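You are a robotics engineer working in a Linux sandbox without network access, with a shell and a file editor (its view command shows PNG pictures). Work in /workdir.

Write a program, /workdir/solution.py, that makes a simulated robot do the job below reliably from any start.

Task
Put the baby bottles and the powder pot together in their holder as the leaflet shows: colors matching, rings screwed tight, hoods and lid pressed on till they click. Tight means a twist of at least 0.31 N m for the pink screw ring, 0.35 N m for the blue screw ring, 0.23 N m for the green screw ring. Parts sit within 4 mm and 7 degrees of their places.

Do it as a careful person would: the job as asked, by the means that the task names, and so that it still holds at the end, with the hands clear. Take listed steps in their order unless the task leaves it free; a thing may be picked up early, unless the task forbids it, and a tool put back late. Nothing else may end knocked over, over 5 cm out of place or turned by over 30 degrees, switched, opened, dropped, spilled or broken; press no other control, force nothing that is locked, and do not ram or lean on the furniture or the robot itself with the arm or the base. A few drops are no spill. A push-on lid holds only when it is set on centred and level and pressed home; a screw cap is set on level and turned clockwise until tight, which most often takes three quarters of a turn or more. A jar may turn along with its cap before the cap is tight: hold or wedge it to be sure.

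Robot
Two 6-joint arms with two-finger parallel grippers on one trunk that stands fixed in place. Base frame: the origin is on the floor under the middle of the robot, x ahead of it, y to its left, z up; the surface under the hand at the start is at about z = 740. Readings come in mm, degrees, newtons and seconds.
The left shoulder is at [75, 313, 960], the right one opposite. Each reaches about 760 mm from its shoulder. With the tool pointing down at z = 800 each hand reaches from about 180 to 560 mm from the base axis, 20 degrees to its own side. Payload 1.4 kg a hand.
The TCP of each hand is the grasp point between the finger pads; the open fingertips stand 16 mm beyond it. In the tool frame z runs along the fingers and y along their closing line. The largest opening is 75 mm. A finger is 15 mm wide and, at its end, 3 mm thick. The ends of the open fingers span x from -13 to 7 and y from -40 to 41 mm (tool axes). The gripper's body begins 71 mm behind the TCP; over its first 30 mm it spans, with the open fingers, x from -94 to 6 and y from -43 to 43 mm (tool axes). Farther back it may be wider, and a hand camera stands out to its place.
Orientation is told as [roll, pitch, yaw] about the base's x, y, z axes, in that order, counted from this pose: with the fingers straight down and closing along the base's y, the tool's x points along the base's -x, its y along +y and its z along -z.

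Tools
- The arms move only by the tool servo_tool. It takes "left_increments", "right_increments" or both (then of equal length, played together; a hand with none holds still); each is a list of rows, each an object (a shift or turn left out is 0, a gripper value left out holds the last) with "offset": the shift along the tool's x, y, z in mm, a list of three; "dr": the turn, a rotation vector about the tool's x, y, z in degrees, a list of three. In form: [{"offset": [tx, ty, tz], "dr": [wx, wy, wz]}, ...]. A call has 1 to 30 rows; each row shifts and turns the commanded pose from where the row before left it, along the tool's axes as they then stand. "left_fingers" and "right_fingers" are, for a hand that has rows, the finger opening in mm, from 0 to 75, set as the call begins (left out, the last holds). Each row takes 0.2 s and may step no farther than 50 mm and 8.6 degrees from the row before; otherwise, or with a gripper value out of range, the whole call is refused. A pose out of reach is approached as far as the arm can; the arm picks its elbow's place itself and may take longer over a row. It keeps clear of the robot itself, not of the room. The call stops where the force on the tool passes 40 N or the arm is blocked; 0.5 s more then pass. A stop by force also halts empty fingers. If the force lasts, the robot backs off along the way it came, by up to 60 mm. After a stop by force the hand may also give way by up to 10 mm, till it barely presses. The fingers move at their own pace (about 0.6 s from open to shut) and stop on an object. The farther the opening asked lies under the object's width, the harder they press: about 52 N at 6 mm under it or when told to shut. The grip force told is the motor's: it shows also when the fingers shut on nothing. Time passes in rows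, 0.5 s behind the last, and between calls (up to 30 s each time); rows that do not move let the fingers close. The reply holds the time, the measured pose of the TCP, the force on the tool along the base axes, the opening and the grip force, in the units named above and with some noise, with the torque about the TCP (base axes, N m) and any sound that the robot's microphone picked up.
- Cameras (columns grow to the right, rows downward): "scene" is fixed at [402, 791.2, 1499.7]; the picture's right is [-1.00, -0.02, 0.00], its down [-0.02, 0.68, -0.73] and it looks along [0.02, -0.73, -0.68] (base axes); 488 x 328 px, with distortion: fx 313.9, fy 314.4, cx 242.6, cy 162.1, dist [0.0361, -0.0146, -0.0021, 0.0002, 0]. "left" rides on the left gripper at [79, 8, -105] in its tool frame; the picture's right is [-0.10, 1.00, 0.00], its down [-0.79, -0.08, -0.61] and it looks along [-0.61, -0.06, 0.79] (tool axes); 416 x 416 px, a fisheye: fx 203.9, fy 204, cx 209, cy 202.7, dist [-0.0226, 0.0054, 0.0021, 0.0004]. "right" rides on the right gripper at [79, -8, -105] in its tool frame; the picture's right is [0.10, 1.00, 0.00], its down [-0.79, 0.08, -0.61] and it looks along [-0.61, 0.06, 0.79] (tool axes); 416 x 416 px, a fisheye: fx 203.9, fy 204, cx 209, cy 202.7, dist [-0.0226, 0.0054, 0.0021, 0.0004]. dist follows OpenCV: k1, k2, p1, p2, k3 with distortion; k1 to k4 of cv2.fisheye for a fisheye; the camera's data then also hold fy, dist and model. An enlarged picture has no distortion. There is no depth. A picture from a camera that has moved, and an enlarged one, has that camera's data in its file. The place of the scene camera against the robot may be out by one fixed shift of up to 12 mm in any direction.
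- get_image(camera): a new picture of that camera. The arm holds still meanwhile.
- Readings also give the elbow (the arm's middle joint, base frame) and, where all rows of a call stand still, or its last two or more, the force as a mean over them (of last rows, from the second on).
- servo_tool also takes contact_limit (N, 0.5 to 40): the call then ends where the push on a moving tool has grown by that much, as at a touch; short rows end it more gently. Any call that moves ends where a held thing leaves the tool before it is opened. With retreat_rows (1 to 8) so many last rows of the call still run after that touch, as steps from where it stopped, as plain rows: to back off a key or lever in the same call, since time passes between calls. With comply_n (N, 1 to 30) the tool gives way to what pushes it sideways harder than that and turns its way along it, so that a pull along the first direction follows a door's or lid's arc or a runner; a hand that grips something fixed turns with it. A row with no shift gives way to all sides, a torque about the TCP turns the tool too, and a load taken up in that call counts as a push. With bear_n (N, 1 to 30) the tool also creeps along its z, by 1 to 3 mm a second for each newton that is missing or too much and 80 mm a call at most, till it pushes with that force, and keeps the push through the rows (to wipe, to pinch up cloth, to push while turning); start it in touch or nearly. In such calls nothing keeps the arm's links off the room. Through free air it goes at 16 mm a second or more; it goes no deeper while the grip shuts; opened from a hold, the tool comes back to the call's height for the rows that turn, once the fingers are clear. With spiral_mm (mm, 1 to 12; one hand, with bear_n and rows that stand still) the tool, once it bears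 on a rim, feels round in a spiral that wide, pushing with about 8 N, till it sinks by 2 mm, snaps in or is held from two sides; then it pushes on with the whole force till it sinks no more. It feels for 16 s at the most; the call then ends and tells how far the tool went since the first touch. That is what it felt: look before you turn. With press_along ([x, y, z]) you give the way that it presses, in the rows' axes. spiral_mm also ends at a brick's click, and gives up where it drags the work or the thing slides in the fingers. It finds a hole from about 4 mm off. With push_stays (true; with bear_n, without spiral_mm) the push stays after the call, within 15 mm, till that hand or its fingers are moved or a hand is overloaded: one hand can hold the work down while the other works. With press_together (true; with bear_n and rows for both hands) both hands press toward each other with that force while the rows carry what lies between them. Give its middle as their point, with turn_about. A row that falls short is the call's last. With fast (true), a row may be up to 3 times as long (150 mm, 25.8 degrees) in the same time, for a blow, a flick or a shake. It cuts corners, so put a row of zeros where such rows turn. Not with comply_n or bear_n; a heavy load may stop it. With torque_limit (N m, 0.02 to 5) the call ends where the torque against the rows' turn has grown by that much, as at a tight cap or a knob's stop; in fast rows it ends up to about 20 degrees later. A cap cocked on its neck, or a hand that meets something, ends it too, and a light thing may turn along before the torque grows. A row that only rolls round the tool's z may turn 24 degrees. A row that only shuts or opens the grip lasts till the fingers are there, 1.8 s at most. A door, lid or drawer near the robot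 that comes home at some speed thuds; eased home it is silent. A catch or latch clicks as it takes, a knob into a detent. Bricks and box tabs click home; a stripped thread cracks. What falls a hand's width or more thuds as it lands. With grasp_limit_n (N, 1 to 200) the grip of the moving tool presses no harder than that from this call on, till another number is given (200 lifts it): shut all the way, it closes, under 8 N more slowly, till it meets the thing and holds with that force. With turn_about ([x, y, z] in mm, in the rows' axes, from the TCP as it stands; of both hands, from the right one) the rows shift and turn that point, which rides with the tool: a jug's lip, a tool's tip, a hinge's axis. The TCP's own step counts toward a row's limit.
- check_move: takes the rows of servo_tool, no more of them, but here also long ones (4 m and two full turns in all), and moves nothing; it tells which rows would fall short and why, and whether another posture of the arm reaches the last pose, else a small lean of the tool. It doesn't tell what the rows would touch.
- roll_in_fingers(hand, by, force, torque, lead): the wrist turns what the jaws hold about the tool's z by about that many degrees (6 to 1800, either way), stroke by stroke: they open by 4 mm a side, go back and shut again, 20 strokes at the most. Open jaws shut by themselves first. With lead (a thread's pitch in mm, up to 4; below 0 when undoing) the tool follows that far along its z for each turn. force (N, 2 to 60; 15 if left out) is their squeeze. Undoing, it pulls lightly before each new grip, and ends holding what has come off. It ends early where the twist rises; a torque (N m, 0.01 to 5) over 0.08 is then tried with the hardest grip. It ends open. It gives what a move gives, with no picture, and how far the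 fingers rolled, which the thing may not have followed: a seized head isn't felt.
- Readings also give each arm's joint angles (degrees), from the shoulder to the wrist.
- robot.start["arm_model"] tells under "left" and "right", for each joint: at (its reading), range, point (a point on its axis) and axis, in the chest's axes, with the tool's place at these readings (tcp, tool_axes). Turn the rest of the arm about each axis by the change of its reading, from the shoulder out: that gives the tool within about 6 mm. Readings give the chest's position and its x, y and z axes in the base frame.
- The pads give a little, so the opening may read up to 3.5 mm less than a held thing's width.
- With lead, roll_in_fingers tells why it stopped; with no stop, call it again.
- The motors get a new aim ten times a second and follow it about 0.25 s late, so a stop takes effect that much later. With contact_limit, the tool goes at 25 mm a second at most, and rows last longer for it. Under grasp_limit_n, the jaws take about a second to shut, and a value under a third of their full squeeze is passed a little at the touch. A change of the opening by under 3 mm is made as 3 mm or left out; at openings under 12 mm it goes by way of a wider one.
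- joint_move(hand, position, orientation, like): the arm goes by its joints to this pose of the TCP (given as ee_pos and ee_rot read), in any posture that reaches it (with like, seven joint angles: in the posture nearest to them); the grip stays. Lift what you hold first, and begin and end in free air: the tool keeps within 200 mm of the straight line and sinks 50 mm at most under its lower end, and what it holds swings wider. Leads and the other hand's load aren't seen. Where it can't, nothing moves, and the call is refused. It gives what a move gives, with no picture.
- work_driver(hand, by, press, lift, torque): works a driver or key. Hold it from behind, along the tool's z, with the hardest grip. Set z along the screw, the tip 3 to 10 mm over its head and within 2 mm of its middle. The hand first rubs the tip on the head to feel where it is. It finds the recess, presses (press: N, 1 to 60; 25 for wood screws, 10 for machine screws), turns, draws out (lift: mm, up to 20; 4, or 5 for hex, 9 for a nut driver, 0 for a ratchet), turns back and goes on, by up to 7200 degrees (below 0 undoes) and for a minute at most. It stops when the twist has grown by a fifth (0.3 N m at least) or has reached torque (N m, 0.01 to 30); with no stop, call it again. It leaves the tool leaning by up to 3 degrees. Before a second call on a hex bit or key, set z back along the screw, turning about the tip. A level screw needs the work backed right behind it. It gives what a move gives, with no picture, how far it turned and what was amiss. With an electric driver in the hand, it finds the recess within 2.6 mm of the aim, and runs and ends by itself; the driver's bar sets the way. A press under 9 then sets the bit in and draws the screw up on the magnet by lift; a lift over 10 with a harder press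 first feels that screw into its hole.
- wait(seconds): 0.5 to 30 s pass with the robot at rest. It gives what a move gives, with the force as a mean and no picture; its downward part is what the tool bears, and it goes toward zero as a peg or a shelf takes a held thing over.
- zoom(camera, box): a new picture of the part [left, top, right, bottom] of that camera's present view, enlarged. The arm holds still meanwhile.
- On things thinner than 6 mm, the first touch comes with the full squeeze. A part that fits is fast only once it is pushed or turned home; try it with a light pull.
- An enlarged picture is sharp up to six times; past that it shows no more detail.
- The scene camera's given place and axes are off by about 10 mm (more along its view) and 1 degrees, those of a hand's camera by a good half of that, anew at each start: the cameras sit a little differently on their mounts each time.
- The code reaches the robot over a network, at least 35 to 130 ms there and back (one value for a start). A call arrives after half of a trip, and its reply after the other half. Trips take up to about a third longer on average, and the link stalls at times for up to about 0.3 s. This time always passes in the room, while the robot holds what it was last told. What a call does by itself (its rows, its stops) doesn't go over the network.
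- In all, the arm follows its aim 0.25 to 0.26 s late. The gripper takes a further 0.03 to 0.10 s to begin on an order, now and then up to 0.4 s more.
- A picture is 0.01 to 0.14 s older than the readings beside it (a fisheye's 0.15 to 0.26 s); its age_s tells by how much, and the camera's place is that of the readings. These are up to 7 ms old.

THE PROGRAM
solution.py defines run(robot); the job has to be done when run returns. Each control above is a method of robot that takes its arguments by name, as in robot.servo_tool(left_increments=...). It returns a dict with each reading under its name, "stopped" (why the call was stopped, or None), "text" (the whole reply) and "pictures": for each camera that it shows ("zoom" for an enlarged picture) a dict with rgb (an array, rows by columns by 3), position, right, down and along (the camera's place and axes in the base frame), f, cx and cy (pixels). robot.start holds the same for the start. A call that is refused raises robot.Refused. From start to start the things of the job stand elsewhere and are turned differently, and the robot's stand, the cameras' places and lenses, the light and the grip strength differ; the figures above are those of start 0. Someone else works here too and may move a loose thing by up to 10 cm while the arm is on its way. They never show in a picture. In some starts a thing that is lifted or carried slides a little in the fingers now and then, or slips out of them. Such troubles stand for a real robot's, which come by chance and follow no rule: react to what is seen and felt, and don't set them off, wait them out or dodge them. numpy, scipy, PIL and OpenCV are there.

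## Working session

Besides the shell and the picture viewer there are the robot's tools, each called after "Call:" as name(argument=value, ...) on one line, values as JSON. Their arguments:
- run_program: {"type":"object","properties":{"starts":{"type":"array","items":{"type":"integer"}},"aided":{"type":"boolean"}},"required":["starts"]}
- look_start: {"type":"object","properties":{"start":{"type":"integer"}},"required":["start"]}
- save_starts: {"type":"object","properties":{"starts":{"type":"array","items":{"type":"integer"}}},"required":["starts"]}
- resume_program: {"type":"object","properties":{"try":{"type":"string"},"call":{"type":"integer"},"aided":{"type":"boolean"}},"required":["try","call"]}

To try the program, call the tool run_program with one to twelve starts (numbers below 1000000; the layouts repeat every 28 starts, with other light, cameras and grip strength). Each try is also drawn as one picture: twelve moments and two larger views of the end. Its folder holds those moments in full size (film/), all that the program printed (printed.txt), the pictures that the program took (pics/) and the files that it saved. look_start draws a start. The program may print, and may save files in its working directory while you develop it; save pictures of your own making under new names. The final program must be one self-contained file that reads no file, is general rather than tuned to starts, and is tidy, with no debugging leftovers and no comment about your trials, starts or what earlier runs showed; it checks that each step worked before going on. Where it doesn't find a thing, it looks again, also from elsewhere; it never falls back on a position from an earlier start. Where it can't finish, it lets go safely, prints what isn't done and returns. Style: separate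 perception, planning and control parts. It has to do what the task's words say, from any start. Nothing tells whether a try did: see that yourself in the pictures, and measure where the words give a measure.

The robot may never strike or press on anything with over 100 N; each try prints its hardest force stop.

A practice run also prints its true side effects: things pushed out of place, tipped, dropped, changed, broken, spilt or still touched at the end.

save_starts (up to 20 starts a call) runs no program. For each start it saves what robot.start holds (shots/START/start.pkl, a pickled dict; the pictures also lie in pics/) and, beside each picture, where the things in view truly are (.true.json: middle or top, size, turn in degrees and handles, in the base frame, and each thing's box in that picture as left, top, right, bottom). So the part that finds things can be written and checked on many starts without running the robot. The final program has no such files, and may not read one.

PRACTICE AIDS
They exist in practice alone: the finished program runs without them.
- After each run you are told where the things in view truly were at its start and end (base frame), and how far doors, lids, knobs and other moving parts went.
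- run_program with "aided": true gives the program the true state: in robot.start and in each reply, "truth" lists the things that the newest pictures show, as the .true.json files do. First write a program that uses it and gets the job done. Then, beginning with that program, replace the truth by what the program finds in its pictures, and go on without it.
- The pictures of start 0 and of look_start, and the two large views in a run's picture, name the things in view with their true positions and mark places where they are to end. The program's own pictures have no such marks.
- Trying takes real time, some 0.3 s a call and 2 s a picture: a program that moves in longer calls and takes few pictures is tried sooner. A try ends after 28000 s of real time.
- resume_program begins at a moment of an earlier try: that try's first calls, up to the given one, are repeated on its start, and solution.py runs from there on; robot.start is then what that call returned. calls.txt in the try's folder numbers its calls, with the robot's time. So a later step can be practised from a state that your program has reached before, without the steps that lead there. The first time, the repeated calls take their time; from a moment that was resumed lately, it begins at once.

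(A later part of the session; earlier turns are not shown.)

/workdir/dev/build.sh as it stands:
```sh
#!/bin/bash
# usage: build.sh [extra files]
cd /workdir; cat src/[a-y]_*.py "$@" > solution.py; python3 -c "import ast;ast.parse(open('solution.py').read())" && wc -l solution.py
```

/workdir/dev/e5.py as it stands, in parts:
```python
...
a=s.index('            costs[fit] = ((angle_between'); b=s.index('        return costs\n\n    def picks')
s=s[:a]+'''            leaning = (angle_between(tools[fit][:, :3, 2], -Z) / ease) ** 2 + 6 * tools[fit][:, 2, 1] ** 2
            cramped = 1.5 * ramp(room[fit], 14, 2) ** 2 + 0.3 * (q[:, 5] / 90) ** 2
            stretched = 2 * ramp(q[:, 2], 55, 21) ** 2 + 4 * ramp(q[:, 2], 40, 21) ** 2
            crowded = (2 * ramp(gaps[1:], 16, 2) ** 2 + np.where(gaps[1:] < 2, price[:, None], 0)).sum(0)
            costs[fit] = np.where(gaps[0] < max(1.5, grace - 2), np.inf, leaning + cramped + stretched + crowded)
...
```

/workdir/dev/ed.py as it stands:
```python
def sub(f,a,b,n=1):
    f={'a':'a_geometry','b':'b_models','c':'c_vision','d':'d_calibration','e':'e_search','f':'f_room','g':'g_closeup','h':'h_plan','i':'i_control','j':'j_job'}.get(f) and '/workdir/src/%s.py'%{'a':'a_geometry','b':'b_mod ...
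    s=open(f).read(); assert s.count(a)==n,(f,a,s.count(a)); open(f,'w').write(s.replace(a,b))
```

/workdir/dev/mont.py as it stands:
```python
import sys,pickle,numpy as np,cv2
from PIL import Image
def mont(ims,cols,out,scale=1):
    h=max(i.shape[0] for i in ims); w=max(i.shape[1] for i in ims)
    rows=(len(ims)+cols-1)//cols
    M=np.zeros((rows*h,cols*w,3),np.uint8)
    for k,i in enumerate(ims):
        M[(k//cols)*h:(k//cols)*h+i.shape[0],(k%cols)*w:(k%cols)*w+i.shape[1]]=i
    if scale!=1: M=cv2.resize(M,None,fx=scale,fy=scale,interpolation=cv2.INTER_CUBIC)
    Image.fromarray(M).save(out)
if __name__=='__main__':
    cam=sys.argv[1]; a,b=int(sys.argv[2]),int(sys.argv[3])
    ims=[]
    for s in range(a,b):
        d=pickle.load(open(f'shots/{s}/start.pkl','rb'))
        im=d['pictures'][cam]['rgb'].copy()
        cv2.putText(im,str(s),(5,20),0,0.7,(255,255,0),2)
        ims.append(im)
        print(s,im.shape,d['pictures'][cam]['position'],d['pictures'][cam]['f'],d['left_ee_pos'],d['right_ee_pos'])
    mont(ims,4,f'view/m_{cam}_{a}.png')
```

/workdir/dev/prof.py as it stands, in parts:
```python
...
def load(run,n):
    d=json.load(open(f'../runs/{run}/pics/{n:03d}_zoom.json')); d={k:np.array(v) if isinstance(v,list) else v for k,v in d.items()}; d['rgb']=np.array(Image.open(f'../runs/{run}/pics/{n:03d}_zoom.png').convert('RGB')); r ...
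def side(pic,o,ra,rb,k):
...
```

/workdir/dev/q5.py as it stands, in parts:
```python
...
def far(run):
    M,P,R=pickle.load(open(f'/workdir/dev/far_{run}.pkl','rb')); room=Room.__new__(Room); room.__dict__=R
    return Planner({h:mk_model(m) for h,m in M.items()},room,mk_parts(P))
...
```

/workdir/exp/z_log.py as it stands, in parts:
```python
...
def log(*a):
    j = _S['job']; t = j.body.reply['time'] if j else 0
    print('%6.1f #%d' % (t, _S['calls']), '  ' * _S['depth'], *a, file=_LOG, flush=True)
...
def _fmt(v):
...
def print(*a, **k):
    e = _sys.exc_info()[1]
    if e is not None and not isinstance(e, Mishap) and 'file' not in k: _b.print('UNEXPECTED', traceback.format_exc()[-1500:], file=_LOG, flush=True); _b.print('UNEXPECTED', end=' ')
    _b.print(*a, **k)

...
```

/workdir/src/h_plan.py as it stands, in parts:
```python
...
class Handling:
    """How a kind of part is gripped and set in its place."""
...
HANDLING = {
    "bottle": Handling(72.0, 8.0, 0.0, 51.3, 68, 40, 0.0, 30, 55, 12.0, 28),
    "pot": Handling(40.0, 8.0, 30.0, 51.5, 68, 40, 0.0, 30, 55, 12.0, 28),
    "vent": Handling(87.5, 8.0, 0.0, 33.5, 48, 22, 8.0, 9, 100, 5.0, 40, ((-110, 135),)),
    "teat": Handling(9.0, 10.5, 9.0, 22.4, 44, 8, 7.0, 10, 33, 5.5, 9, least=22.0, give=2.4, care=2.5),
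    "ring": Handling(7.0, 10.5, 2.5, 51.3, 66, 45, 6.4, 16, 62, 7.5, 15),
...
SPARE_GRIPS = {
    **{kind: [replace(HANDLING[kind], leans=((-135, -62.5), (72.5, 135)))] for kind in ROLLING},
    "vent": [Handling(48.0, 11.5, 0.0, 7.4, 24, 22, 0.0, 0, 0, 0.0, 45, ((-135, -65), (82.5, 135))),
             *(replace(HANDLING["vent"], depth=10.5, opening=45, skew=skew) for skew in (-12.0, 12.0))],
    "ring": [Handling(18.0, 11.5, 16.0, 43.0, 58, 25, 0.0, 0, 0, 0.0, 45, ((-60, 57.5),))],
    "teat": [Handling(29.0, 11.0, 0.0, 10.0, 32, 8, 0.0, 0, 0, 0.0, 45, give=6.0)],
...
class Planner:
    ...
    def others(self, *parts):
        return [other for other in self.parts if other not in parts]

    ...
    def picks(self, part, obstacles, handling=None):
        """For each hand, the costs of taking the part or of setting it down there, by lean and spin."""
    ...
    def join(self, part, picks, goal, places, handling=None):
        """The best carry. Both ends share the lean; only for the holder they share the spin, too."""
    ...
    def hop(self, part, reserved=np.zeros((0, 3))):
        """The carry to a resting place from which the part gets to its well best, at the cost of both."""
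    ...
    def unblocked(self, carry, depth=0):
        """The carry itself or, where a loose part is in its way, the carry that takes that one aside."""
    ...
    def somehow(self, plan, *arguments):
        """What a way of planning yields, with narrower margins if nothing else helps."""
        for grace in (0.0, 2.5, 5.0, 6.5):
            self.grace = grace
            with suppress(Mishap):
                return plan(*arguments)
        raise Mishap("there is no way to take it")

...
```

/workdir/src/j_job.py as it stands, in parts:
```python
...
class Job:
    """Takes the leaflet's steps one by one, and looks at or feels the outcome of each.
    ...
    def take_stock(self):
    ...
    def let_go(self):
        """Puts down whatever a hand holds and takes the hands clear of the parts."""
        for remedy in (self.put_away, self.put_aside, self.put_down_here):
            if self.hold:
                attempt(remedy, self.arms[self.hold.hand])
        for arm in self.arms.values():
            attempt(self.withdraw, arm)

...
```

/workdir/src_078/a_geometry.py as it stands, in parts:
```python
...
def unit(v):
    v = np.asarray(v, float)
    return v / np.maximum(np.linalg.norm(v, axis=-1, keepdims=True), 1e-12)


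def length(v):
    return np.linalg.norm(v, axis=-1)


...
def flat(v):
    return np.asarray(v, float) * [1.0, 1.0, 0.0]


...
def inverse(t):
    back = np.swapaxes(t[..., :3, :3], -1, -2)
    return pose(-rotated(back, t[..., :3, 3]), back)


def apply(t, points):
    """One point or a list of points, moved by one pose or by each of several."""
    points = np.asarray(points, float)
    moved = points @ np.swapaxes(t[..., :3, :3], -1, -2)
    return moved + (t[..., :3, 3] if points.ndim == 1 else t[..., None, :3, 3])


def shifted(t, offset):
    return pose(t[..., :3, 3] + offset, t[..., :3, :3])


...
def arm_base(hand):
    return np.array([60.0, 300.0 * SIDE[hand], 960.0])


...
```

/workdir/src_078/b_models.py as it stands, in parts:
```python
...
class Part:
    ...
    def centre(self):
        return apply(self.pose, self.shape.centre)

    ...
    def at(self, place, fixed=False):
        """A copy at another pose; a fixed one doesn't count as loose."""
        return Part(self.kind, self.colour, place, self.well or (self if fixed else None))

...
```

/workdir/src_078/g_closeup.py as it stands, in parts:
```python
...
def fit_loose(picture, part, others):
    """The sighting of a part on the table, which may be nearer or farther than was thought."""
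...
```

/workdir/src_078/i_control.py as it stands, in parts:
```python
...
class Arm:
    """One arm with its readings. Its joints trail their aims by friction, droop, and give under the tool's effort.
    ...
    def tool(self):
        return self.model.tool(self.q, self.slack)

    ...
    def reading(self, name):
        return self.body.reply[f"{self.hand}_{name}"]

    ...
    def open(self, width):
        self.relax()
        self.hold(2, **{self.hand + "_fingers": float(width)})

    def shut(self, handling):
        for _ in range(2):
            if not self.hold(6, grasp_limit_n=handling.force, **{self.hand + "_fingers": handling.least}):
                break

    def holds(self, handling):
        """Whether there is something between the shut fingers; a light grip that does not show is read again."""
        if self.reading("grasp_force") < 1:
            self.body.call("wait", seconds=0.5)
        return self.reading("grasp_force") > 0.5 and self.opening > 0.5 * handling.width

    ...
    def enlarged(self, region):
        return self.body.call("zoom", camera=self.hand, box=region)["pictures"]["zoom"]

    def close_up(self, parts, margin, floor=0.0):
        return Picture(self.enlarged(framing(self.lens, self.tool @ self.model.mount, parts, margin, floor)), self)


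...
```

```bash
cd /workdir; cat dev/q4.py; echo ------; cat dev/q5.py; echo -----; cat dev/lib.py; grep FAR runs/073_start*/log.txt | cut -c1-330
```

```text
from lib import *
np.set_printoptions(precision=1, suppress=True, linewidth=220)
out={}
for run in sys.argv[1:]:
    s=int(run.split('start')[1]); L=looks(run); t0=time.time()
    old={x['hand']:x['model'] for x in L}; arms={}; pics=[]
    for h in SIDE:
        a=FakeArm(); a.model=mk_model(old[h]); arms[h]=a
    for x in L:
        if x['parts']: break
        a=arms[x['hand']]; a.q,a.slack,a.opening=x['q'],x['slack'],x['w']; d=dict(x['data']); d['rgb']=cv2.imdecode(d['rgb'],1); pics.append(Picture(d,a))
    for a in arms.values(): a.model.adjust(np.zeros(24))
    for p in pics: p.locate()
    parts=take_stock(pics)
    for p in parts: p.pose=grounded(p)
    room=Room(pics,parts)
    pickle.dump(({h:a.model.__dict__ for h,a in arms.items()},[(p.kind,p.colour,p.pose,None) for p in parts],room.__dict__),open(f'/workdir/dev/far_{run}.pkl','wb'))
    print(run,time.time()-t0,flush=True)
------
from lib import *
np.set_printoptions(precision=1, suppress=True, linewidth=220)
def far(run):
    M,P,R=pickle.load(open(f'/workdir/dev/far_{run}.pkl','rb')); room=Room.__new__(Room); room.__dict__=R
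    return Planner({h:mk_model(m) for h,m in M.items()},room,mk_parts(P))
if __name__=='__main__':
  for s in (67,95,123,151,179,207):
    pl=far(f'072_start{s}'); ring=max((p for p in pl.parts if p.kind=='ring'),key=lambda p:p.centre[0]); m=pl.models['right']
    q=np.array([1.3,86,25,6,85,0.5]); T=m.tool(q)
    print(s,'ring',ring.foot,'tool at old q',T[:3,3],'lean %.1f'%np.degrees(np.arcsin(-T[2,0])),'err',m.joint_error(q,0),'shift',m.errors[12:15],m.errors[:6])
    H=SPARE_GRIPS['ring'][0]; tools=ring.frame@H.grasps; Q=m.joints(tools); k=np.nan_to_num(Q[...,2],nan=-1); i=np.unravel_index(k.argmax(),k.shape)
    print('    best',H.lean[i[0]],SPINS[i[1]],Q[i],tools[i][:3,3])
-----
import glob,pickle,sys,json,time,os
for f in sorted(glob.glob('/workdir/src/[a-y]_*.py')): exec(compile(open(f).read(),f,'exec'))
np.set_printoptions(precision=2,suppress=True,linewidth=200)
from mont import mont
from PIL import Image
campose=camera_pose
def truth_parts(T):
    out=[]
    for t in T:
        n=t['name']; p=np.array(t['centre']); col=n.split()[0]; p0=np.array([p[0],p[1],t['foot_top_z'][0]])
        if 'holder' in n:
            for i,c in enumerate(WELL_ORDER): out.append(('well',c,pose(p0+direction(t['yaw'])*(i-1.5)*WELL_PITCH+PLATE*Z)))
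        elif 'baby' in n: out.append(('bottle',col,pose(p0)))
        elif 'ring' in n: out.append(('ring',col,pose(p0)))
        elif 'hood' in n: out.append(('hood',col,pose(p0)))
        elif 'teat' in n: out.append(('teat','amber',pose(p0)))
        elif 'lid' in n: out.append(('lid','yellow',pose(p0)))
        elif 'pot' in n: out.append(('pot','cream',pose(p0)))
    return out
def draw(pic,parts,k=2,img=None,others=(),txt=None):
    im=cv2.resize(np.clip(pic.rgb,0,255).astype(np.uint8),None,fx=k,fy=k,interpolation=cv2.INTER_CUBIC) if img is None else img
    for i,part in enumerate(parts):
        if not pic.sees(part.centre,-40): continue
        e=outline(pic,part,[p for p in others if p is not part])
        for p,c in zip(e.pixels,e.coloured):
            x,y=(p+.5)*k-.5; cv2.circle(im,(int(round(x*8)),int(round(y*8))),5,(255,0,0) if c else (0,255,255),-1,cv2.LINE_AA,3)
        if len(e.pixels) and txt: cv2.putText(im,txt[i],tuple((e.pixels.min(0)*k).astype(int)),0,0.4,(255,255,0))
    return im
def things(s):
    seen={}
    for c in ('scene','left','right'):
        for t in json.load(open(f'/workdir/shots/{s%28}/pics/000_{c}.true.json'))['things']:
            seen[(t['name'],tuple(t['centre']))]=t
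    return list(seen.values())
class FakeArm: pass
def load_survey(s,run=None,cal=False):
    run=run or [r for r in ('011','023','024') if glob.glob(f'/workdir/runs/{r}_start{s}/log.pkl')][0]
    L=pickle.load(open(f'/workdir/runs/{run}_start{s}/log.pkl','rb')); pics=[]; arms={}
    for h in SIDE:
        l=[x for x in L if x['h']==h]; st=l[0]
        nominal=inverse(forward(h,st['q']))@camera_pose(st['pic'])
        old=pickle.load(open(f'/workdir/dev/stock{s}.pkl','rb'))[0][h]
        a=FakeArm(); a.model=ArmModel(h,old[1]); a.nominal=nominal
        if cal: a.model.errors=old[0].copy()
        arms[h]=a
        for x in l:
            if x['tag']=='survey' or x['tag']=='start':
                a.q,a.slack,a.opening=x['q'],x['slack'],x['w']; pics.append(Picture(x['pic'],a))
    for a in arms.values(): a.model.tint=wood_tint([p for p in pics if p.model is a.model])
    return arms,pics
def truth_list(s):
    out=[(k,c,apply(p,SHAPES[k].centre)) for k,c,p in truth_parts(things(s))]
    for t in things(s):
        if 'vent' in t['name']: out.append(('vent','teal',np.array(t['centre'],float)))
    return out
def old_parts(s): return [Part(*p) for p in pickle.load(open(f'/workdir/dev/stock{s}.pkl','rb'))[1]]
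def gauge(parts,s):
    """similarity-free offset field: returns function truth->model"""
    A=[];B=[]
    for p in parts:
        for k,c,x in truth_list(s):
            if (k,c)==(p.kind,p.colour) and k in('ring','hood','well','bottle','pot') and length(x-p.centre)<40: A.append(x[:2]);B.append(p.centre[:2])
    A,B=np.array(A),np.array(B); a,b=A.mean(0),B.mean(0); u,_,v=np.linalg.svd((B-b).T@(A-a)); R=np.eye(3); R[:2,:2]=u@v
    return pose(np.r_[b,0]-R@np.r_[a,0],R)
def looks(run):
    f=open((glob.glob(f"/workdir/runs/{run}/looks.pkl")+glob.glob(f"/workdir/runs/{run}*/looks.pkl"))[0],'rb'); out=[]
    while True:
        try: out.append(pickle.load(f))
        except EOFError: return out
def mk_model(d):
    m=ArmModel.__new__(ArmModel); m.__dict__.update(d); return m
def mk_parts(L):
    P=[Part(*p[:3]) for p in L]
    for p,l in zip(P,L): p.well=None if l[3] is None else P[l[3]]
    return P
def revive(x):
    a=FakeArm(); a.model=mk_model(x['model']); a.q,a.slack,a.opening=x['q'],x['slack'],x['w']
    d=dict(x['data']); d['rgb']=cv2.imdecode(d['rgb'],1); return Picture(d,a),mk_parts(x['parts'])
def state(run,call):
    folder=glob.glob(f'/workdir/runs/{run}*')[0]; st=pickle.load(open(f'{folder}/state_{call}.pkl','rb'))
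    room=Room.__new__(Room); room.__dict__=pickle.load(open(f'{folder}/room.pkl','rb'))
    pl=Planner({h:mk_model(a['model']) for h,a in st['arms'].items()},room,mk_parts(st['parts'])); pl.front=st['front']
    return pl,st
runs/073_start179/log.txt:  84.5 #47    FAR open pic25 Sight 0.82 blue ring@[ 782.  -270.2  762.3]/0 foot in tool [20.5 -0.4 25.1] corner height 16.4 radial -1.7 w 57.9 q [ 1.4 82.4 33.6  2.4 84.6  0.4] F [4.6, -0.2, -0.4]
runs/073_start179/log.txt:  87.3 #49    FAR shut pic26 Sight 0.87 blue ring@[ 781.2 -269.7  762.3]/0 foot in tool [20.9  0.  24.5] corner height 16.4 radial -1.1 w 43.6 q [ 1.4 82.3 33.7  2.2 84.6  0.4] F [2.5, 0.2, -0.3]
runs/073_start207/log.txt:  91.0 #49    FAR open pic25 Sight 0.81 blue ring@[ 783.3 -269.5  763.8]/0 foot in tool [21.9 -0.6 25.3] corner height 17.6 radial -1.4 w 58.4 q [ 1.5 82.2 34.1  1.8 85.1  0.6] F [2.1, 0.5, 0.0]
runs/073_start207/log.txt:  93.8 #51    FAR shut pic26 Sight 0.85 blue ring@[ 783.1 -271.   763.7]/0 foot in tool [22.5  0.5 25.4] corner height 18.2 radial -1.2 w 43.5 q [ 1.2 81.7 35.1  1.1 85.   0.8] F [1.2, 0.1, 0.0]
runs/073_start67/log.txt:  90.5 #49    FAR open pic25 Sight 0.81 blue ring@[ 782.9 -268.7  764.2]/0 foot in tool [22.7  1.  24.5] corner height 17.9 radial -0.3 w 58.5 q [ 1.4 82.7 32.9  2.3 85.3  0.4] F [3.1, 0.8, 0.1]
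runs/073_start67/log.txt:  93.4 #51    FAR shut pic26 Sight 0.85 blue ring@[ 783.1 -269.3  764.2]/0 foot in tool [22.7  0.4 24.5] corner height 18.0 radial -0.3 w 43.7 q [ 1.4 82.7 32.9  2.2 85.3  0.3] F [3.6, 0.4, 0.1]
runs/073_start95/log.txt:  87.0 #48    FAR open pic25 Sight 0.83 blue ring@[ 782.8 -272.3  765.9]/0 foot in tool [20.1 -2.3 23.3] corner height 15.1 radial -0.4 w 58.2 q [ 1.5 86.5 25.1  7.2 85.2  0.6] F [-3.3, 0.2, 2.2]
runs/073_start95/log.txt:  89.7 #50    FAR shut pic26 Sight 0.85 blue ring@[ 782.6 -269.1  766.7]/0 foot in tool [18.1  0.7 23.9] corner height 13.8 radial -1.8 w 43.7 q [ 1.5 87.5 22.9  8.8 85.2  0.6] F [-2.3, 0.1, 0.7]
```

```bash
cd /workdir/dev; cat > r1.py <<'EOF'
from q5 import *
C=SPARE_GRIPS['ring'][0]; M=HANDLING['ring']
cands={'main':M,'collar':C,'collar60':replace(C,leans=((50,62.5),)),
 'collar d17':replace(C,depth=17.0,leans=((50,57.5),)),'collar d20':replace(C,depth=20.0,leans=((50,57.5),)),
 'main d22':replace(M,depth=22.0,height=0.0,leans=((45,60),)),'main d27':replace(M,depth=27.0,height=0.0,leans=((45,60),))}
for s in (67,95,123,151,179,207):
    pl=far(f'072_start{s}'); ring=max((p for p in pl.parts if p.kind=='ring'),key=lambda p:p.centre[0]); out=[]
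    pl.grace=6.5; u=unit(flat(ring.foot-arm_base('right')))
    for n,H in cands.items():
        best=None
        for d in np.arange(20,-30,-2.0):
            r=ring.at(shifted(ring.pose,d*u)); c=pl.picks(r,pl.others(ring),H)['right']
            if np.isfinite(c.min()):
                i=np.unravel_index(c.argmin(),c.shape); best='%+.0f(l%.0f)'%(d,H.lean[i[0]]); break
        out.append(f'{n} {best}')
    print(s,ring.foot,' | '.join(out),flush=True)
EOF
OMP_NUM_THREADS=1 python3 r1.py
```

```text
67 [ 783.3 -262.2  740. ] main -14(l52) | collar +2(l58) | collar60 +2(l58) | collar d17 +6(l58) | collar d20 +8(l58) | main d22 -4(l52) | main d27 -2(l52)
95 [ 782.8 -263.5  740. ] main -12(l52) | collar +2(l58) | collar60 +2(l58) | collar d17 +8(l58) | collar d20 +10(l58) | main d22 -4(l52) | main d27 +0(l52)
123 [ 782.6 -262.   740. ] main -14(l52) | collar +2(l58) | collar60 +2(l58) | collar d17 +6(l58) | collar d20 +10(l58) | main d22 -4(l52) | main d27 +0(l52)
151 [ 782.9 -261.7  740. ] main -14(l52) | collar +2(l58) | collar60 +2(l58) | collar d17 +6(l58) | collar d20 +10(l58) | main d22 -4(l52) | main d27 +0(l52)
179 [ 781.5 -262.5  740. ] main -12(l52) | collar +4(l58) | collar60 +4(l58) | collar d17 +8(l58) | collar d20 +10(l58) | main d22 -2(l52) | main d27 +2(l52)
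207 [ 783.6 -263.3  740. ] main -14(l52) | collar +2(l58) | collar60 +2(l58) | collar d17 +6(l58) | collar d20 +8(l58) | main d22 -6(l52) | main d27 -2(l52)
```

```bash
cd /workdir; python3 - <<'EOF'
import glob,json,numpy as np
for f in sorted(glob.glob('runs/079_start320/pics/*.json')):
    d=json.load(open(f)); p=np.array(d['position']); a=np.array(d['along'])
    t=p+a*(750-p[2])/a[2]
    if 'zoom' in f and t[0]>560 and t[1]<-300: print(f.split('/')[-1],p.round(),t.round())
EOF
cat dev/pm.py
```

```text
279_zoom.json [ 612. -262.  903.] [ 680. -412.  750.]
296_zoom.json [ 586. -237.  826.] [ 795. -665.  750.]
322_zoom.json [ 616. -339.  833.] [ 737. -851.  750.]
349_zoom.json [ 605. -347.  854.] [ 694. -616.  750.]
352_zoom.json [ 597. -349.  834.] [ 659. -484.  750.]
364_zoom.json [ 612. -338.  836.] [ 729. -766.  750.]
392_zoom.json [ 543. -409.  847.] [ 817. -552.  750.]
import sys,glob,cv2,numpy as np
run=sys.argv[1]; size=int(sys.argv[2]); cols=int(sys.argv[3]); ims=[]
for n in sys.argv[4:]:
    f=glob.glob(f'/workdir/runs/{run}/pics/{int(n):03d}_*.png')[0]; im=cv2.resize(cv2.imread(f),(size,size),interpolation=cv2.INTER_AREA); cv2.putText(im,f.split('/')[-1][:-4],(4,14),0,0.5,(0,255,255)); ims.append(im)
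while len(ims)%cols: ims.append(0*ims[0])
cv2.imwrite('/workdir/view/a.png',np.vstack([np.hstack(ims[i:i+cols]) for i in range(0,len(ims),cols)]))
```

```bash
cd /workdir; L=$(ls runs/079_start320/pics/*zoom.png | sed 's/.*pics\///; s/_zoom.png//' | awk '$1+0>=262 && $1+0<=410' | tr '\n' ' '); echo $L; python3 dev/pm.py 079_start320 270 6 $L
```

```text
266 279 296 305 306 309 311 314 317 322 335 349 352 364 376 387 392 403
```

View /workdir/view/a.png

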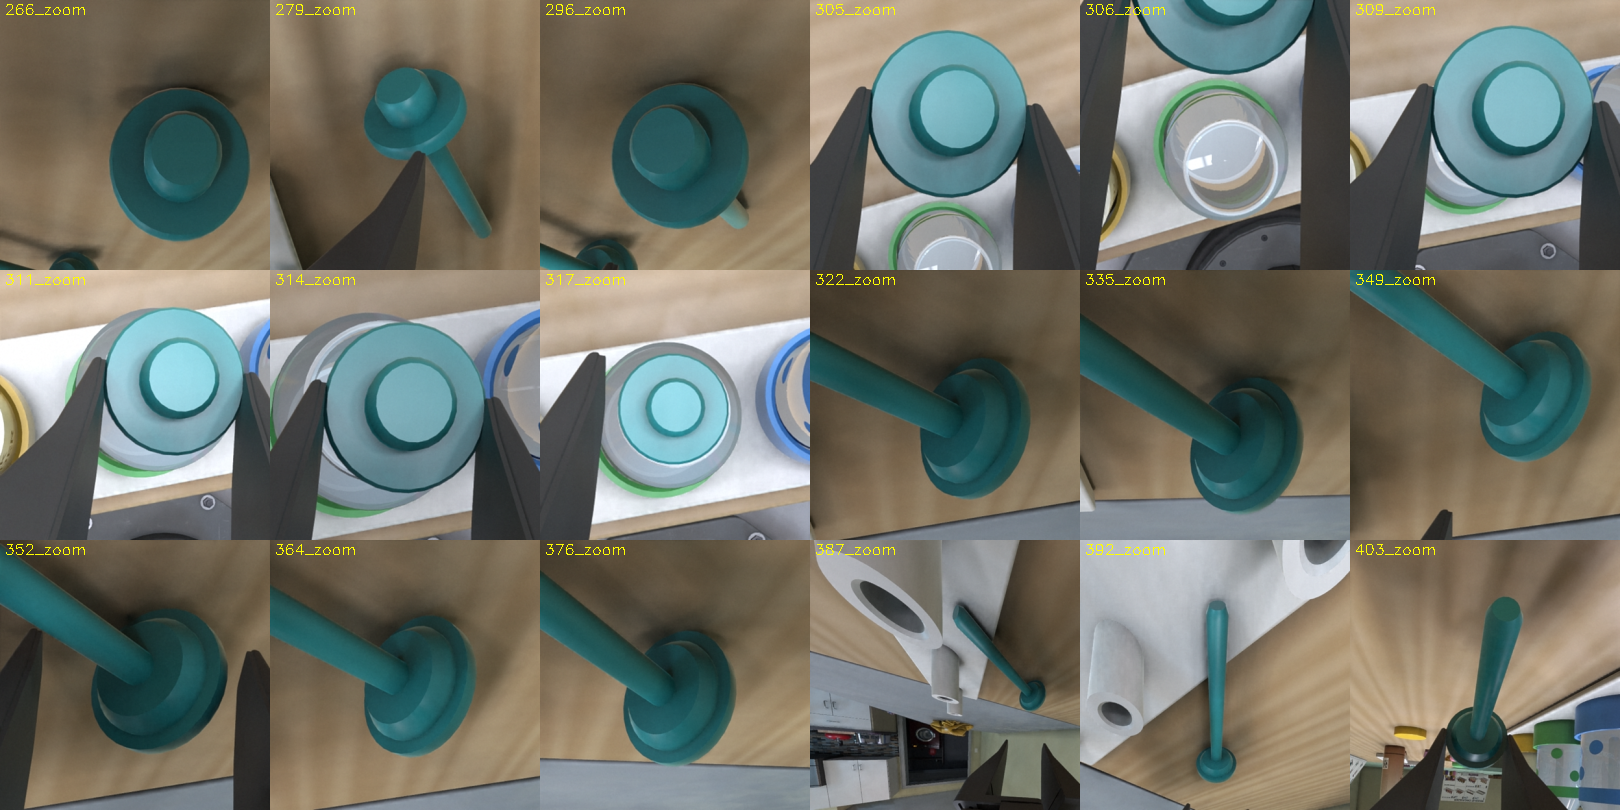

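```bash
cd /workdir; for r in 060 061 066 067 068 069 070 071 074 075 076 078 079; do n=0; for d in runs/${r}_start*; do grep -q "Not done\|All parts" $d/printed.txt && n=$((n+1)); done; echo -n "$r:$n "; done; echo; cat runs/{060,061,066,068,074,075,076,078,079}_start*/printed.txt | grep -v "^time\|^All\|^Not" | sed 's/^\(pink\|blue\|green\) //' | sort | uniq -c | sort -rn | head -40; grep -H "slipped" runs/{049,054,056,060,061,066,068,074,075,076,078,079}_start*/printed.txt | sed 's/runs\///; s/\/printed.txt//; s/: it slipped.*//' | tr '\n' ';'
```

```text
060:8 061:8 066:8 067:0 068:8 069:0 070:0 071:0 074:8 075:8 076:8 078:8 079:8 
     19 ring: there is no way to take it
     14 teal vent: the fingers did not get hold of it
      6 ring: the hand does not get to it
      6 amber teat: there is no way to take it
      4 teal vent: it is not where it was seen before
      4 hood: there is no way to take it
      4 bottle: the pink well is not where it was seen before
      3 yellow lid: there is no way to take it
      3 yellow lid: it does not go into its place
      3 withdraw: the left arm was stopped
      3 ring: the fingers did not get hold of it
      3 hood: it does not sit right
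      2 teal vent: there is no way to take it
      2 hood: it does not click
      2 feeder: it slipped out of the fingers
      2 cream pot: it slipped out of the fingers
      2 cream pot: it does not sit right
      2 bottle: the hand does not get to it
      2 bottle: the green well is not where it was seen before
      2 bottle: it slipped out of the fingers
      2 bottle: it does not sit right
      2 amber teat: the hand does not get to it
      2 amber teat: the fingers did not get hold of it
      2 amber teat: it is not where it was seen before
      1 yellow lid: the yellow lid is not where it was seen before
      1 yellow lid: the left arm was stopped
      1 yellow lid: it does not sit right
      1 teal vent: the hand does not get to it
      1 teal vent: the green bottle is not where it was seen before
      1 teal vent: it is out of reach
      1 teal vent: it does not go into its place
      1 ring: it is not where it was seen before
      1 hood: there is no room to put it down
      1 holder: it slipped out of the fingers
      1 cream pot: the left arm was stopped
      1 cream pot: the hand does not get to it
      1 cream pot: it is not where it was seen before
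      1 bottle: the left arm was stopped
      1 bottle: it is not where it was seen before
      1 amber teat: it slipped out of the fingers
049_start7:blue bottle;049_start7:green bottle;049_start7:pink bottle;054_start33:holder;054_start33:amber teat;054_start40:blue bottle;056_start43:blue bottle;056_start67:cream pot;056_start67:green bottle;056_start67:amber teat;060_start86:pink bottle;060_start86:amber teat;061_start101:cream pot;068_start124:cream pot;076_start300:pink feeder;076_start301:holder;076_start301:green bottle;078_start310:pink feeder;
```

```bash
cd /workdir; cat src/g_closeup.py; sed -n '/^def resting_pose/,/^def cross_check/p' src/e_search.py
```

```text
# =============================================================================
# Perception: close looks and things that have moved
# =============================================================================

# The radius and the height of a ring on each kind of part that shows its colour from above.
RIMS = {"well": (30, 26), "bottle": (26, 80), "pot": (22, 55), "vent": (13, 90), "teat": (9, 16), "ring": (21, 19),
        "feeder": (21, 120), "hood": (22, 40), "lid": (22, 12)}


def framing(lens, camera, parts, margin, floor):
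    """The square of a camera's view that holds what of the parts lies over a height, with a margin in mm."""
    points = np.vstack([part.skin for part in parts])
    points = apply(inverse(camera), points[points[:, 2] > floor])
    pixels = lens.project(points)
    low, high = pixels.min(0), pixels.max(0)
    half = np.clip(max(high - low) / 2 + margin * lens.focal[0] / length(points.mean(0)), 35, 130)
    middle = np.clip((low + high) / 2, half, lens.size - half)
    return np.round(np.r_[middle - half, middle + half]).astype(int).tolist()


def grounded(part):
    """The part's pose, put on the table unless it is seen well over it; a stretched arm sags and sees all too high."""
    gap = part.skin[:, 2].min() - TABLE
    return shifted(part.pose, -gap * Z) if gap < (16 if part.loose else 4) else part.pose


def at_rest(part):
    """The pose in which a part that is let go comes to rest on the table; one that leans a little rights itself."""
    if part.kind != "vent" and part.axis[2] > 0.87:
        part = part.at(turned(part.pose, align(part.axis, Z), part.centre))
    return shifted(part.frame, (TABLE - part.at(part.frame).skin[:, 2].min()) * Z)


def misread(q, seen, part):
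    """Whether a part only seems to lie elsewhere, as the readings of a stretched arm are least true."""
    return q[2] < 42 and length(flat(seen.centre - part.centre)) < 22


def shift_all(parts, motion):
    for part in parts:
        part.pose = pose(apply(motion, part.foot), turn(turn_vector(motion[:3, :3] @ part.pose[:3, :3])))


def level_part(motion, point):
    """What a motion does within the table's plane, at a point."""
    return shifted(turned(pose(), about(2, heading(motion[:3, 0])), point), flat(apply(motion, point) - point))


def fit_tilted(picture, part, others, search, spread, tilt, axes=np.eye(3), pivot=None):
    """The part as it is fitted with the given freedom, and the score of that."""
    for _ in range(3 if part.kind == "vent" else 1):   # seen end on, a vent shows its tilt only faintly
        fit = fit_parts(picture, [part], search, spread, tilt, others, axes, pivot)
        part = part.at(fit.motion @ part.pose)
    return part, float(np.sqrt(fit.quality * overlap(picture, part, others)))


def fit_loose(picture, part, others):
    """The sighting of a part on the table, which may be nearer or farther than was thought."""
    best = first = judge(picture, part, 12.0, others, 2.0)
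    for share in (0.0, -0.06, -0.12, 0.06):
        if best.score < 0.8:
            guess = first.part.at(shifted(first.part.pose, share * (part.centre - picture.eye)))
            sighting = judge(picture, guess, 12.0, others, 8.0)
            best = sighting if sighting.score > max(best.score, first.score + 0.08) else best
    return best


def fit_held(picture, part, others):
    """The part as it truly sits between the fingers, where it may have slid, swung and been squashed."""
    axes, pivot = picture.tool[:3, :3], apply(picture.tool, 8.0 * Z)
    across = axes[:, 1] @ part.pose[:3, :3]
    soft = 0.6 * part.shape.soft < picture.opening < part.shape.soft - 0.8
    give = 1 - (picture.opening + 0.8) / part.shape.soft if soft else 0.0
    squash = pose(rotation=np.eye(3) - give * np.outer(across, across))

    def fitted(angle, search, spread, swing):
        guess = part.at(turned(part.pose, turn(angle * axes[:, 1]), pivot) @ squash)
        found, score = fit_tilted(picture, guess, others, search, spread, swing, axes, pivot)
        return part.at(found.pose @ np.linalg.inv(squash)), score

    vent, teat = part.kind == "vent", part.kind == "teat"
    best = fitted(0, 6.0, (3, 1, 2), 12.0 if vent else (0.7, 0.7 if teat else 3, 0.7))
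    for angle in (0, -12, 12, -26, 26):
        if best[1] < 0.6:
            found, score = fitted(angle, 16.0, (10, 1, 10), 12.0 if vent else (2, 6, 2))
            best = max(best, (found, score - 0.2), key=lambda option: option[1])
    return best


def fit_seated(picture, part, others, enough):
    """The part as it sits on its stack, and the score of that. Askew poses are tried till the score is enough."""
    best = fit_tilted(picture, part, others, 9.0, (6, 6, 4), (3, 3, 0))
    for angle in range(0, 360, 60):
        if best[1] < enough:
            guess = part.at(shifted(turned(part.pose, turn(22 * direction(angle)), part.foot), 6 * Z))
            found, score = fit_tilted(picture, guess, others, 14.0, (10, 10, 5), (9, 9, 0))
            best = max(best, (found, score - 0.08), key=lambda option: option[1])
    return best


def rim_search(picture, parts, middle):
    """The motion that best lays the parts' rims on their colours, within a hand's width of where they were."""
    cell = 4.0
    line, radii = cell * np.arange(-70, 71), cell * np.hypot(*np.indices((21, 21)) - 10)
    moves = np.array(box(line[42:-42], line[42:-42], np.arange(-60.0, 61.0, 3.0)))
    scores = 0.0
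    for part in parts:
        (radius, height), offset = RIMS[part.kind], part.foot - middle
        pixels = picture.pixels(middle + np.reshape(box(line, line, [offset[2] + height]), (len(line), -1, 3)))
        rim = (np.abs(radii - radius) < 2.6).astype(np.float32)
        match = cv2.filter2D(sample(picture.paint(part), pixels) * picture.lens.covers(pixels), -1, rim / rim.sum())
        places = moves + length(flat(offset)) * direction(heading(offset) + moves[:, 2])
        cells = np.round(places[:, :2] / cell).astype(int) + 70
        scores = scores + match[cells[:, 0], cells[:, 1]]
    move = moves[scores.argmax()]
    return shifted(turned(pose(), about(2, move[2]), middle), flat(move))


def follow_holder(picture, fixed, others):
    """Moves the wells and what is in them to where the picture shows them."""
    middle = np.mean([part.foot for part in fixed if part.kind == "well"], 0)

    def fitted(motion):
        fit = fit_parts(picture, [part.at(motion @ part.pose) for part in fixed], 9.0, (15, 15, 2), (0, 0, 4), others)
        return fit.quality, level_part(fit.motion @ motion, middle)

    shown = sum(outline(picture, part, others + [p for p in fixed if p is not part]).share
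                for part in fixed if length(part.foot - picture.eye) < 430 and picture.sees(part.centre, -20))
    if shown > 1.5:
        best = fitted(pose())
        if best[0] < 0.45:
            quality, motion = fitted(rim_search(picture, fixed, middle))
            best = (quality, motion) if quality > best[0] + 0.08 else best
        if best[0] > 0.3:
            shift_all(fixed, best[1])


def follow_part(picture, part, others):
    """Moves a loose part to where the picture shows it."""
    if (length(part.centre - picture.eye) > 430 or not picture.sees(part.centre, 15)
            or outline(picture, part, others).share < 0.7):
        return
    best = judge(picture, part, 8.0, others, 2.0)
    if best.score < 0.45:
        near = [s for s in detect(picture, [(part.kind, part.colour)], others, True)
                if length(s.part.centre - part.centre) < 150 and s.score > max(0.55, best.score + 0.2)]
        best = max([best] + near, key=lambda sighting: sighting.score)
    found = best.part
    gap, sight = found.skin[:, 2].min() - TABLE, found.centre - picture.eye
    vague = length(sight) > 230 and part.kind != "vent"   # its size in the picture hardly tells its distance
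    place = shifted(found.pose, -gap / sight[2] * sight) if vague and 4 < gap < 25 else grounded(found)
    seen = part.at(place)
    if best.score > 0.55 and length(seen.centre - part.centre) > 5 and not misread(picture.q, seen, part):
        part.pose = place


def review(picture, parts, carried):
    """Brings the places of the parts that are not carried up to date with a wide picture."""
    fixed = [part for part in parts if not part.loose and part not in carried]
    if fixed:
        follow_holder(picture, fixed, [p for p in parts if p not in fixed])
    for part in parts:
        if part.loose and part not in carried:
            follow_part(picture, part, [p for p in parts if p is not part])
def resting_pose(spot, azimuth, tilt, height):
    return pose(flat(spot) + (TABLE + height) * Z, about(2, azimuth) @ about(1, tilt))


def patches(picture, part, view, thorough):
    """For each patch of the part's colour: its middle, or pixels all over it where it is larger than the part."""
    mask = ((picture.paint(part) > 0.5) & view).astype(np.uint8)
    _, labels, stats, middles = cv2.connectedComponentsWithStats(mask)
    for label in np.flatnonzero(stats[1:, cv2.CC_STAT_AREA] >= 12) + 1:
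        pixel = picture.pixel_size(picture.on_level(middles[label], TABLE + 30))
        size = stats[label, cv2.CC_STAT_AREA] * pixel ** 2 / part.shape.patch
        seeds = middles[label][None][:int(0.2 < size < 2.6)]
        if size > 1.5 and thorough:
            step = int(12 / pixel) + 1
            seeds = np.vstack([seeds, step * np.argwhere(labels[::step, ::step] == label)[:, ::-1]])
        spots = picture.on_level(seeds, TABLE + 30)
        yield seeds[(spots[:, 0] > 100) & (spots[:, 0] < 900) & (np.abs(spots[:, 1]) < 950)]


def guesses(picture, part, pixel, tilt, height):
    """The ways in which the part may rest at a tilt so that its colour shows at the pixel."""
    lying = 0 < tilt < 180
    for azimuth in range(0, 360, 15) if lying else [0]:
        rest = resting_pose(np.zeros(3), azimuth, tilt, height)
        mark = apply(rest, part.shape.mark)
        spot = picture.on_level(pixel, mark[2])
        bulge = 0.75 * part.shape.radius * (part.kind == "bottle" and not lying)
        yield part.at(shifted(rest, spot - mark + bulge * unit(flat(spot - picture.eye))))


def judge(picture, part, search, others=(), loose=6.0):
    """Fits a part near a guess and scores the fit from 0 to 1; loose tells how far its height may be off."""
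    tilt = (3, 3, 10) if abs(part.axis[2]) < 0.9 else 0
    fit = fit_parts(picture, [part], search, (30, 30, loose), tilt, others)
    found = part.at(fit.motion @ part.pose)
    score = np.sqrt(fit.quality * overlap(picture, found, others)) * ramp(fit.share, 0.3, 0.7)
    return Sighting(picture, part.kind, part.colour, inverse(picture.camera) @ found.pose, float(score))


def detect(picture, wanted, known=(), thorough=False, fallen=False):
    """All that looks like one of the wanted (kind, colour) pairs and is none of the known parts."""
    found, view = [], picture.open_view(known)
    for kind, colour in sorted(set(wanted)):
        part = Part(kind, colour, pose())
        rests = USUAL_RESTS.get(kind, [(0, 0)]) + fallen * FALLEN_RESTS.get(kind, [])
        for seeds, rest in itertools.product(patches(picture, part, view, thorough), rests):
            if 0 < rest[0] < 180 and len(seeds) > 8:
                seeds = seeds[::len(seeds) // 8]
            rough = [(overlap(picture, guess), guess)
                     for seed in seeds for guess in guesses(picture, part, seed, *rest)]
            rough.sort(key=lambda item: -item[0])
            found += [judge(picture, guess, 14.0, known) for score, guess in rough[:1 + 3 * thorough] if score > 0.12]
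    return [sighting for sighting in found if sighting.score > 0.3]


def calibrate(pictures, tracks):
    """Adjusts the arm models so that all sightings of each part agree, and tells where the parts' centres lie."""
    models = list(dict.fromkeys(picture.model for picture in pictures))
    sightings = [sighting for track in tracks for sighting in track]
    owner = np.repeat(np.arange(len(tracks)), [len(track) for track in tracks])
    hands = np.array([s.picture.model.hand for s in sightings])
    q, slack = (np.array([getattr(s.picture, key) for s in sightings]) for key in ("q", "slack"))
    seen = np.array([apply(s.seen, SHAPES[s.kind].centre) for s in sightings])
    distance = length(seen)[:, None]
    doubt = np.array([[2.0 if s.kind in ("teat", "vent", "well") else 1.0] for s in sightings])
    spots = np.array([np.median([s.part.centre for s in track], 0) for track in tracks])
    kinds = [track[0].kind for track in tracks]
    levels = np.array([TABLE + SHAPES[kind].centre[2] + PLATE * (kind == "well") for kind in kinds])
    loose = np.array([100.0 if kind == "vent" else 0.5 for kind in kinds])
    size = len(ArmModel.USUAL)
    known = {}

    def cameras(model, terms):
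        key = model.hand, terms.tobytes()
        if key not in known:
            model.adjust(terms)
            known[key] = model.tool(q, slack) @ model.mount * (hands == model.hand)[:, None, None]
        return known[key]

    def misfit(x, scale):
        terms, centres = x[:len(models) * size], spots + x[len(models) * size:].reshape(-1, 3)
        camera = sum(cameras(model, own) for model, own in zip(models, terms.reshape(-1, size)))
        expected = apply(inverse(camera), centres[owner][:, None])[:, 0]
        across = (unit(expected) - unit(seen)) * distance / (0.5 + 0.0015 * distance) / np.sqrt(doubt)
        deep = (length(expected)[:, None] / distance - 1) / (0.025 * doubt ** 2)
        misses = np.concatenate([across.ravel(), deep.ravel(), (centres[:, 2] - levels) / loose])
        return np.r_[np.sign(misses) * scale * np.sqrt(np.log1p((misses / scale) ** 2)), terms]

    x = np.concatenate([model.terms for model in models] + [np.zeros(spots.size)])
    for scale in (10.0, 2.5):
        x = least_squares(misfit, x, args=(scale,), max_nfev=25, ftol=1e-4).x
        known.clear()
    for model, terms in zip(models, x[:len(models) * size].reshape(-1, size)):
        model.adjust(terms)
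    for picture in pictures:
        picture.locate()
    return spots + x[len(models) * size:].reshape(-1, 3)


def gather(sightings, wanted, radius):
    """The best supported place for each wanted part, as lists of sightings; no two share a place."""
    centres = np.array([s.part.centre for s in sightings]).reshape(-1, 3)
    groups = []
    for seed, centre in zip(sightings, centres):
        near = [s for s, gap in zip(sightings, length(flat(centres - centre)))
                if gap < radius and (s.kind, s.colour) == (seed.kind, seed.colour)]
        groups.append(list({id(s.picture): s for s in sorted(near, key=lambda s: s.score)}.values()))
    groups.sort(key=lambda group: -sum(s.score ** 4 for s in group))
    tracks, missing, taken = [], list(wanted), []
    for group in groups:
        centre = np.median([s.part.centre for s in group], 0)
        if (group[0].kind, group[0].colour) in missing and all(length(flat(centre - t)) > 28 for t in taken):
            missing.remove((group[0].kind, group[0].colour))
            tracks.append(group)
            taken.append(centre)
    return tracks


def merged(track, centre=None):
    """One part out of its sightings."""
    parts = [sighting.part for sighting in track]
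    weights = np.array([s.score ** 4 / length(s.seen[:3, 3]) ** 2 for s in track])
    axes = np.array([part.axis for part in parts])
    leader = max(axes, key=lambda axis: weights[angle_between(axes, axis) < 20].sum())
    weights = weights * (angle_between(axes, leader) < 20)
    axis = unit(weights @ axes) if leader[2] < 0.9 else Z
    centre = weights @ np.array([part.centre for part in parts]) / weights.sum() if centre is None else centre
    return parts[0].at(pose(centre - parts[0].shape.centre[2] * axis, align(Z, axis)))


def holder_wells(middle, azimuth):
    return [Part("well", colour, resting_pose(middle + offset * direction(azimuth), azimuth, 0, PLATE))
            for colour, offset in zip(WELL_ORDER, WELL_OFFSETS)]


def holder_through(wells):
    """All wells of the holder, from two or more of them that agree; none if there are no such."""
    for count in (4, 3, 2):
        for some in itertools.combinations(wells, count):
            offsets = np.array([WELL_OFFSETS[WELL_ORDER.index(well.colour)] for well in some])
            feet = np.array([flat(well.foot) for well in some])
            azimuth = heading((offsets - offsets.mean()) @ feet)
            middles = feet - np.outer(offsets, direction(azimuth))
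            if np.ptp(offsets) > 0 and length(middles - middles.mean(0)).max() < 7:
                return holder_wells(middles.mean(0), azimuth)
    return []


def cross_check(pictures, parts, known=()):
```

```bash
cd /workdir/dev; cat > e91.py <<'EOF'
from ed import sub
sub('h', '''    "ring": [Handling(18.0, 11.5, 16.0, 43.0, 58, 25, 0.0, 0, 0, 0.0, 45, ((-60, 57.5),))],
''', '''    "ring": [Handling(18.0, depth, 16.0, 43.0, 58, 25, 0.0, 0, 0, 0.0, 45, ((least, 57.5),))
             for depth, least in ((11.5, -60), (18.0, 57.5))],
''')
EOF
PYTHONPATH=. python3 e91.py; cd ..; cat > exp/z_far2.py <<'EOF'

def run(robot):
    job = Job(robot); _S['job'] = job; job.take_stock(); pl = job.planner
    ring = max((p for p in job.parts if p.kind == 'ring'), key=lambda p: p.centre[0])
    if ring.centre[0] > 750:
        del SPARE_GRIPS['ring'][0]
        def looked(self, handling):
            for tag in ('open', 'shut'):
                if tag == 'shut': self.shut(handling)
                guess = ring.at(shifted(ring.pose, 8 * Z))
                pic = self.close_up([guess], 25); s = fit_loose(pic, guess, [])
                corner = apply(self.tool, [7.5, 0, 15]) - s.part.foot
                log('FAR', tag, _fmt(pic), _fmt(s), 'foot in tool', apply(inverse(self.tool), s.part.foot).round(1), 'corner height %.1f radial %.1f' % (corner[2], corner @ unit(flat(self.tool[:3, 2]))), 'w', self.opening, 'q', self.q, 'F', self.reading('ft_force'))
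            if self.holds(handling): return True
            self.open(handling.opening); return False
        Arm.grip = looked; todo = [ring]
    else:
        todo = sorted((p for p in job.parts if p.kind == 'vent' and p.centre[0] > 580), key=lambda p: -p.centre[0])
        def looked(self, handling):
            a = self.enlarged([130, 130, 290, 290]); self.shut(handling); b = self.enlarged([130, 130, 290, 290])
            log('FAR', _fmt(a), _fmt(b), 'skew', handling.skew, 'width', handling.width, 'w', self.opening, self.reading('grasp_force'), 'q', self.q, 'F', self.reading('ft_force'))
            if self.holds(handling): return True
            self.open(handling.opening); return False
        Arm.grip = looked
    for part in todo:
        first = part.centre
        for _ in range(6):
            carry = None
            for arm in job.arms.values(): arm.command = None
            try:
                carry = pl.somehow(lambda: pl.unblocked(pl.hop(part))); job.carry(carry)
            except Mishap as m:
                print(part.name, m); pl.failed += [carry] if carry else []; job.let_go()
            if length(part.centre - first) > 40: print(part.name, 'moved'); break
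EOF
dev/build.sh exp/z_log.py exp/z_far2.py; sed -n '/def holds/,/def open/p' src/i_control.py | head -50
```

```text
3125 solution.py
    def holds(self, handling):
        """Whether there is something between the shut fingers; a light grip that does not show is read again."""
        if self.reading("grasp_force") < 1:
            self.body.call("wait", seconds=0.5)
        return self.reading("grasp_force") > 0.5 and self.opening > 0.5 * handling.width

    def grip(self, handling):
        """Shuts the fingers; tells if they have what they are meant to. Anything else is let go again."""
        self.shut(handling)
        if self.holds(handling) and abs(self.opening - handling.width) < handling.give:
            return True
        if self.opening > 2:   # empty fingers stay shut, as their tips may be in a hole
            self.open(handling.opening)
        return False

    def push(self, point, force):
        """Pushes straight down at a point in tool axes, which has to be in touch; tells why it stopped, if it did."""
        return self.body.exert({self.hand: (point, -force * Z, 0.0)})

    def bear_down(self, depth):
        """Lowers the tool that far or till something holds it up, and leaves it resting there."""
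        self.line(shifted(self.tool, -depth * Z), speed=5.0, rest=2)
        self.command = None
        self.relax()

    def feel_round(self):
        """Lets the tool, which bears on a rim, seek the opening in a spiral."""
        self.hold(4, bear_n=8, press_along=(-self.tool[2, :3]).tolist(), spiral_mm=4)
        self.command = None

    def picture(self):
        return Picture(self.body.call("get_image", camera=self.hand)["pictures"][self.hand], self)

    def enlarged(self, region):
        return self.body.call("zoom", camera=self.hand, box=region)["pictures"]["zoom"]

    def close_up(self, parts, margin, floor=0.0):
        return Picture(self.enlarged(framing(self.lens, self.tool @ self.model.mount, parts, margin, floor)), self)


class Body:
    """The robot's controls, with the state of both arms kept up to date. sounds is all that it has heard."""

    def __init__(self, robot):
        self.robot, self.reply, self.sounds = robot, robot.start, []
        self.arms = {hand: Arm(self, hand) for hand in SIDE}

    def call(self, control, ways=None, **arguments):
        try:
            reply = getattr(self.robot, control)(**arguments)
```

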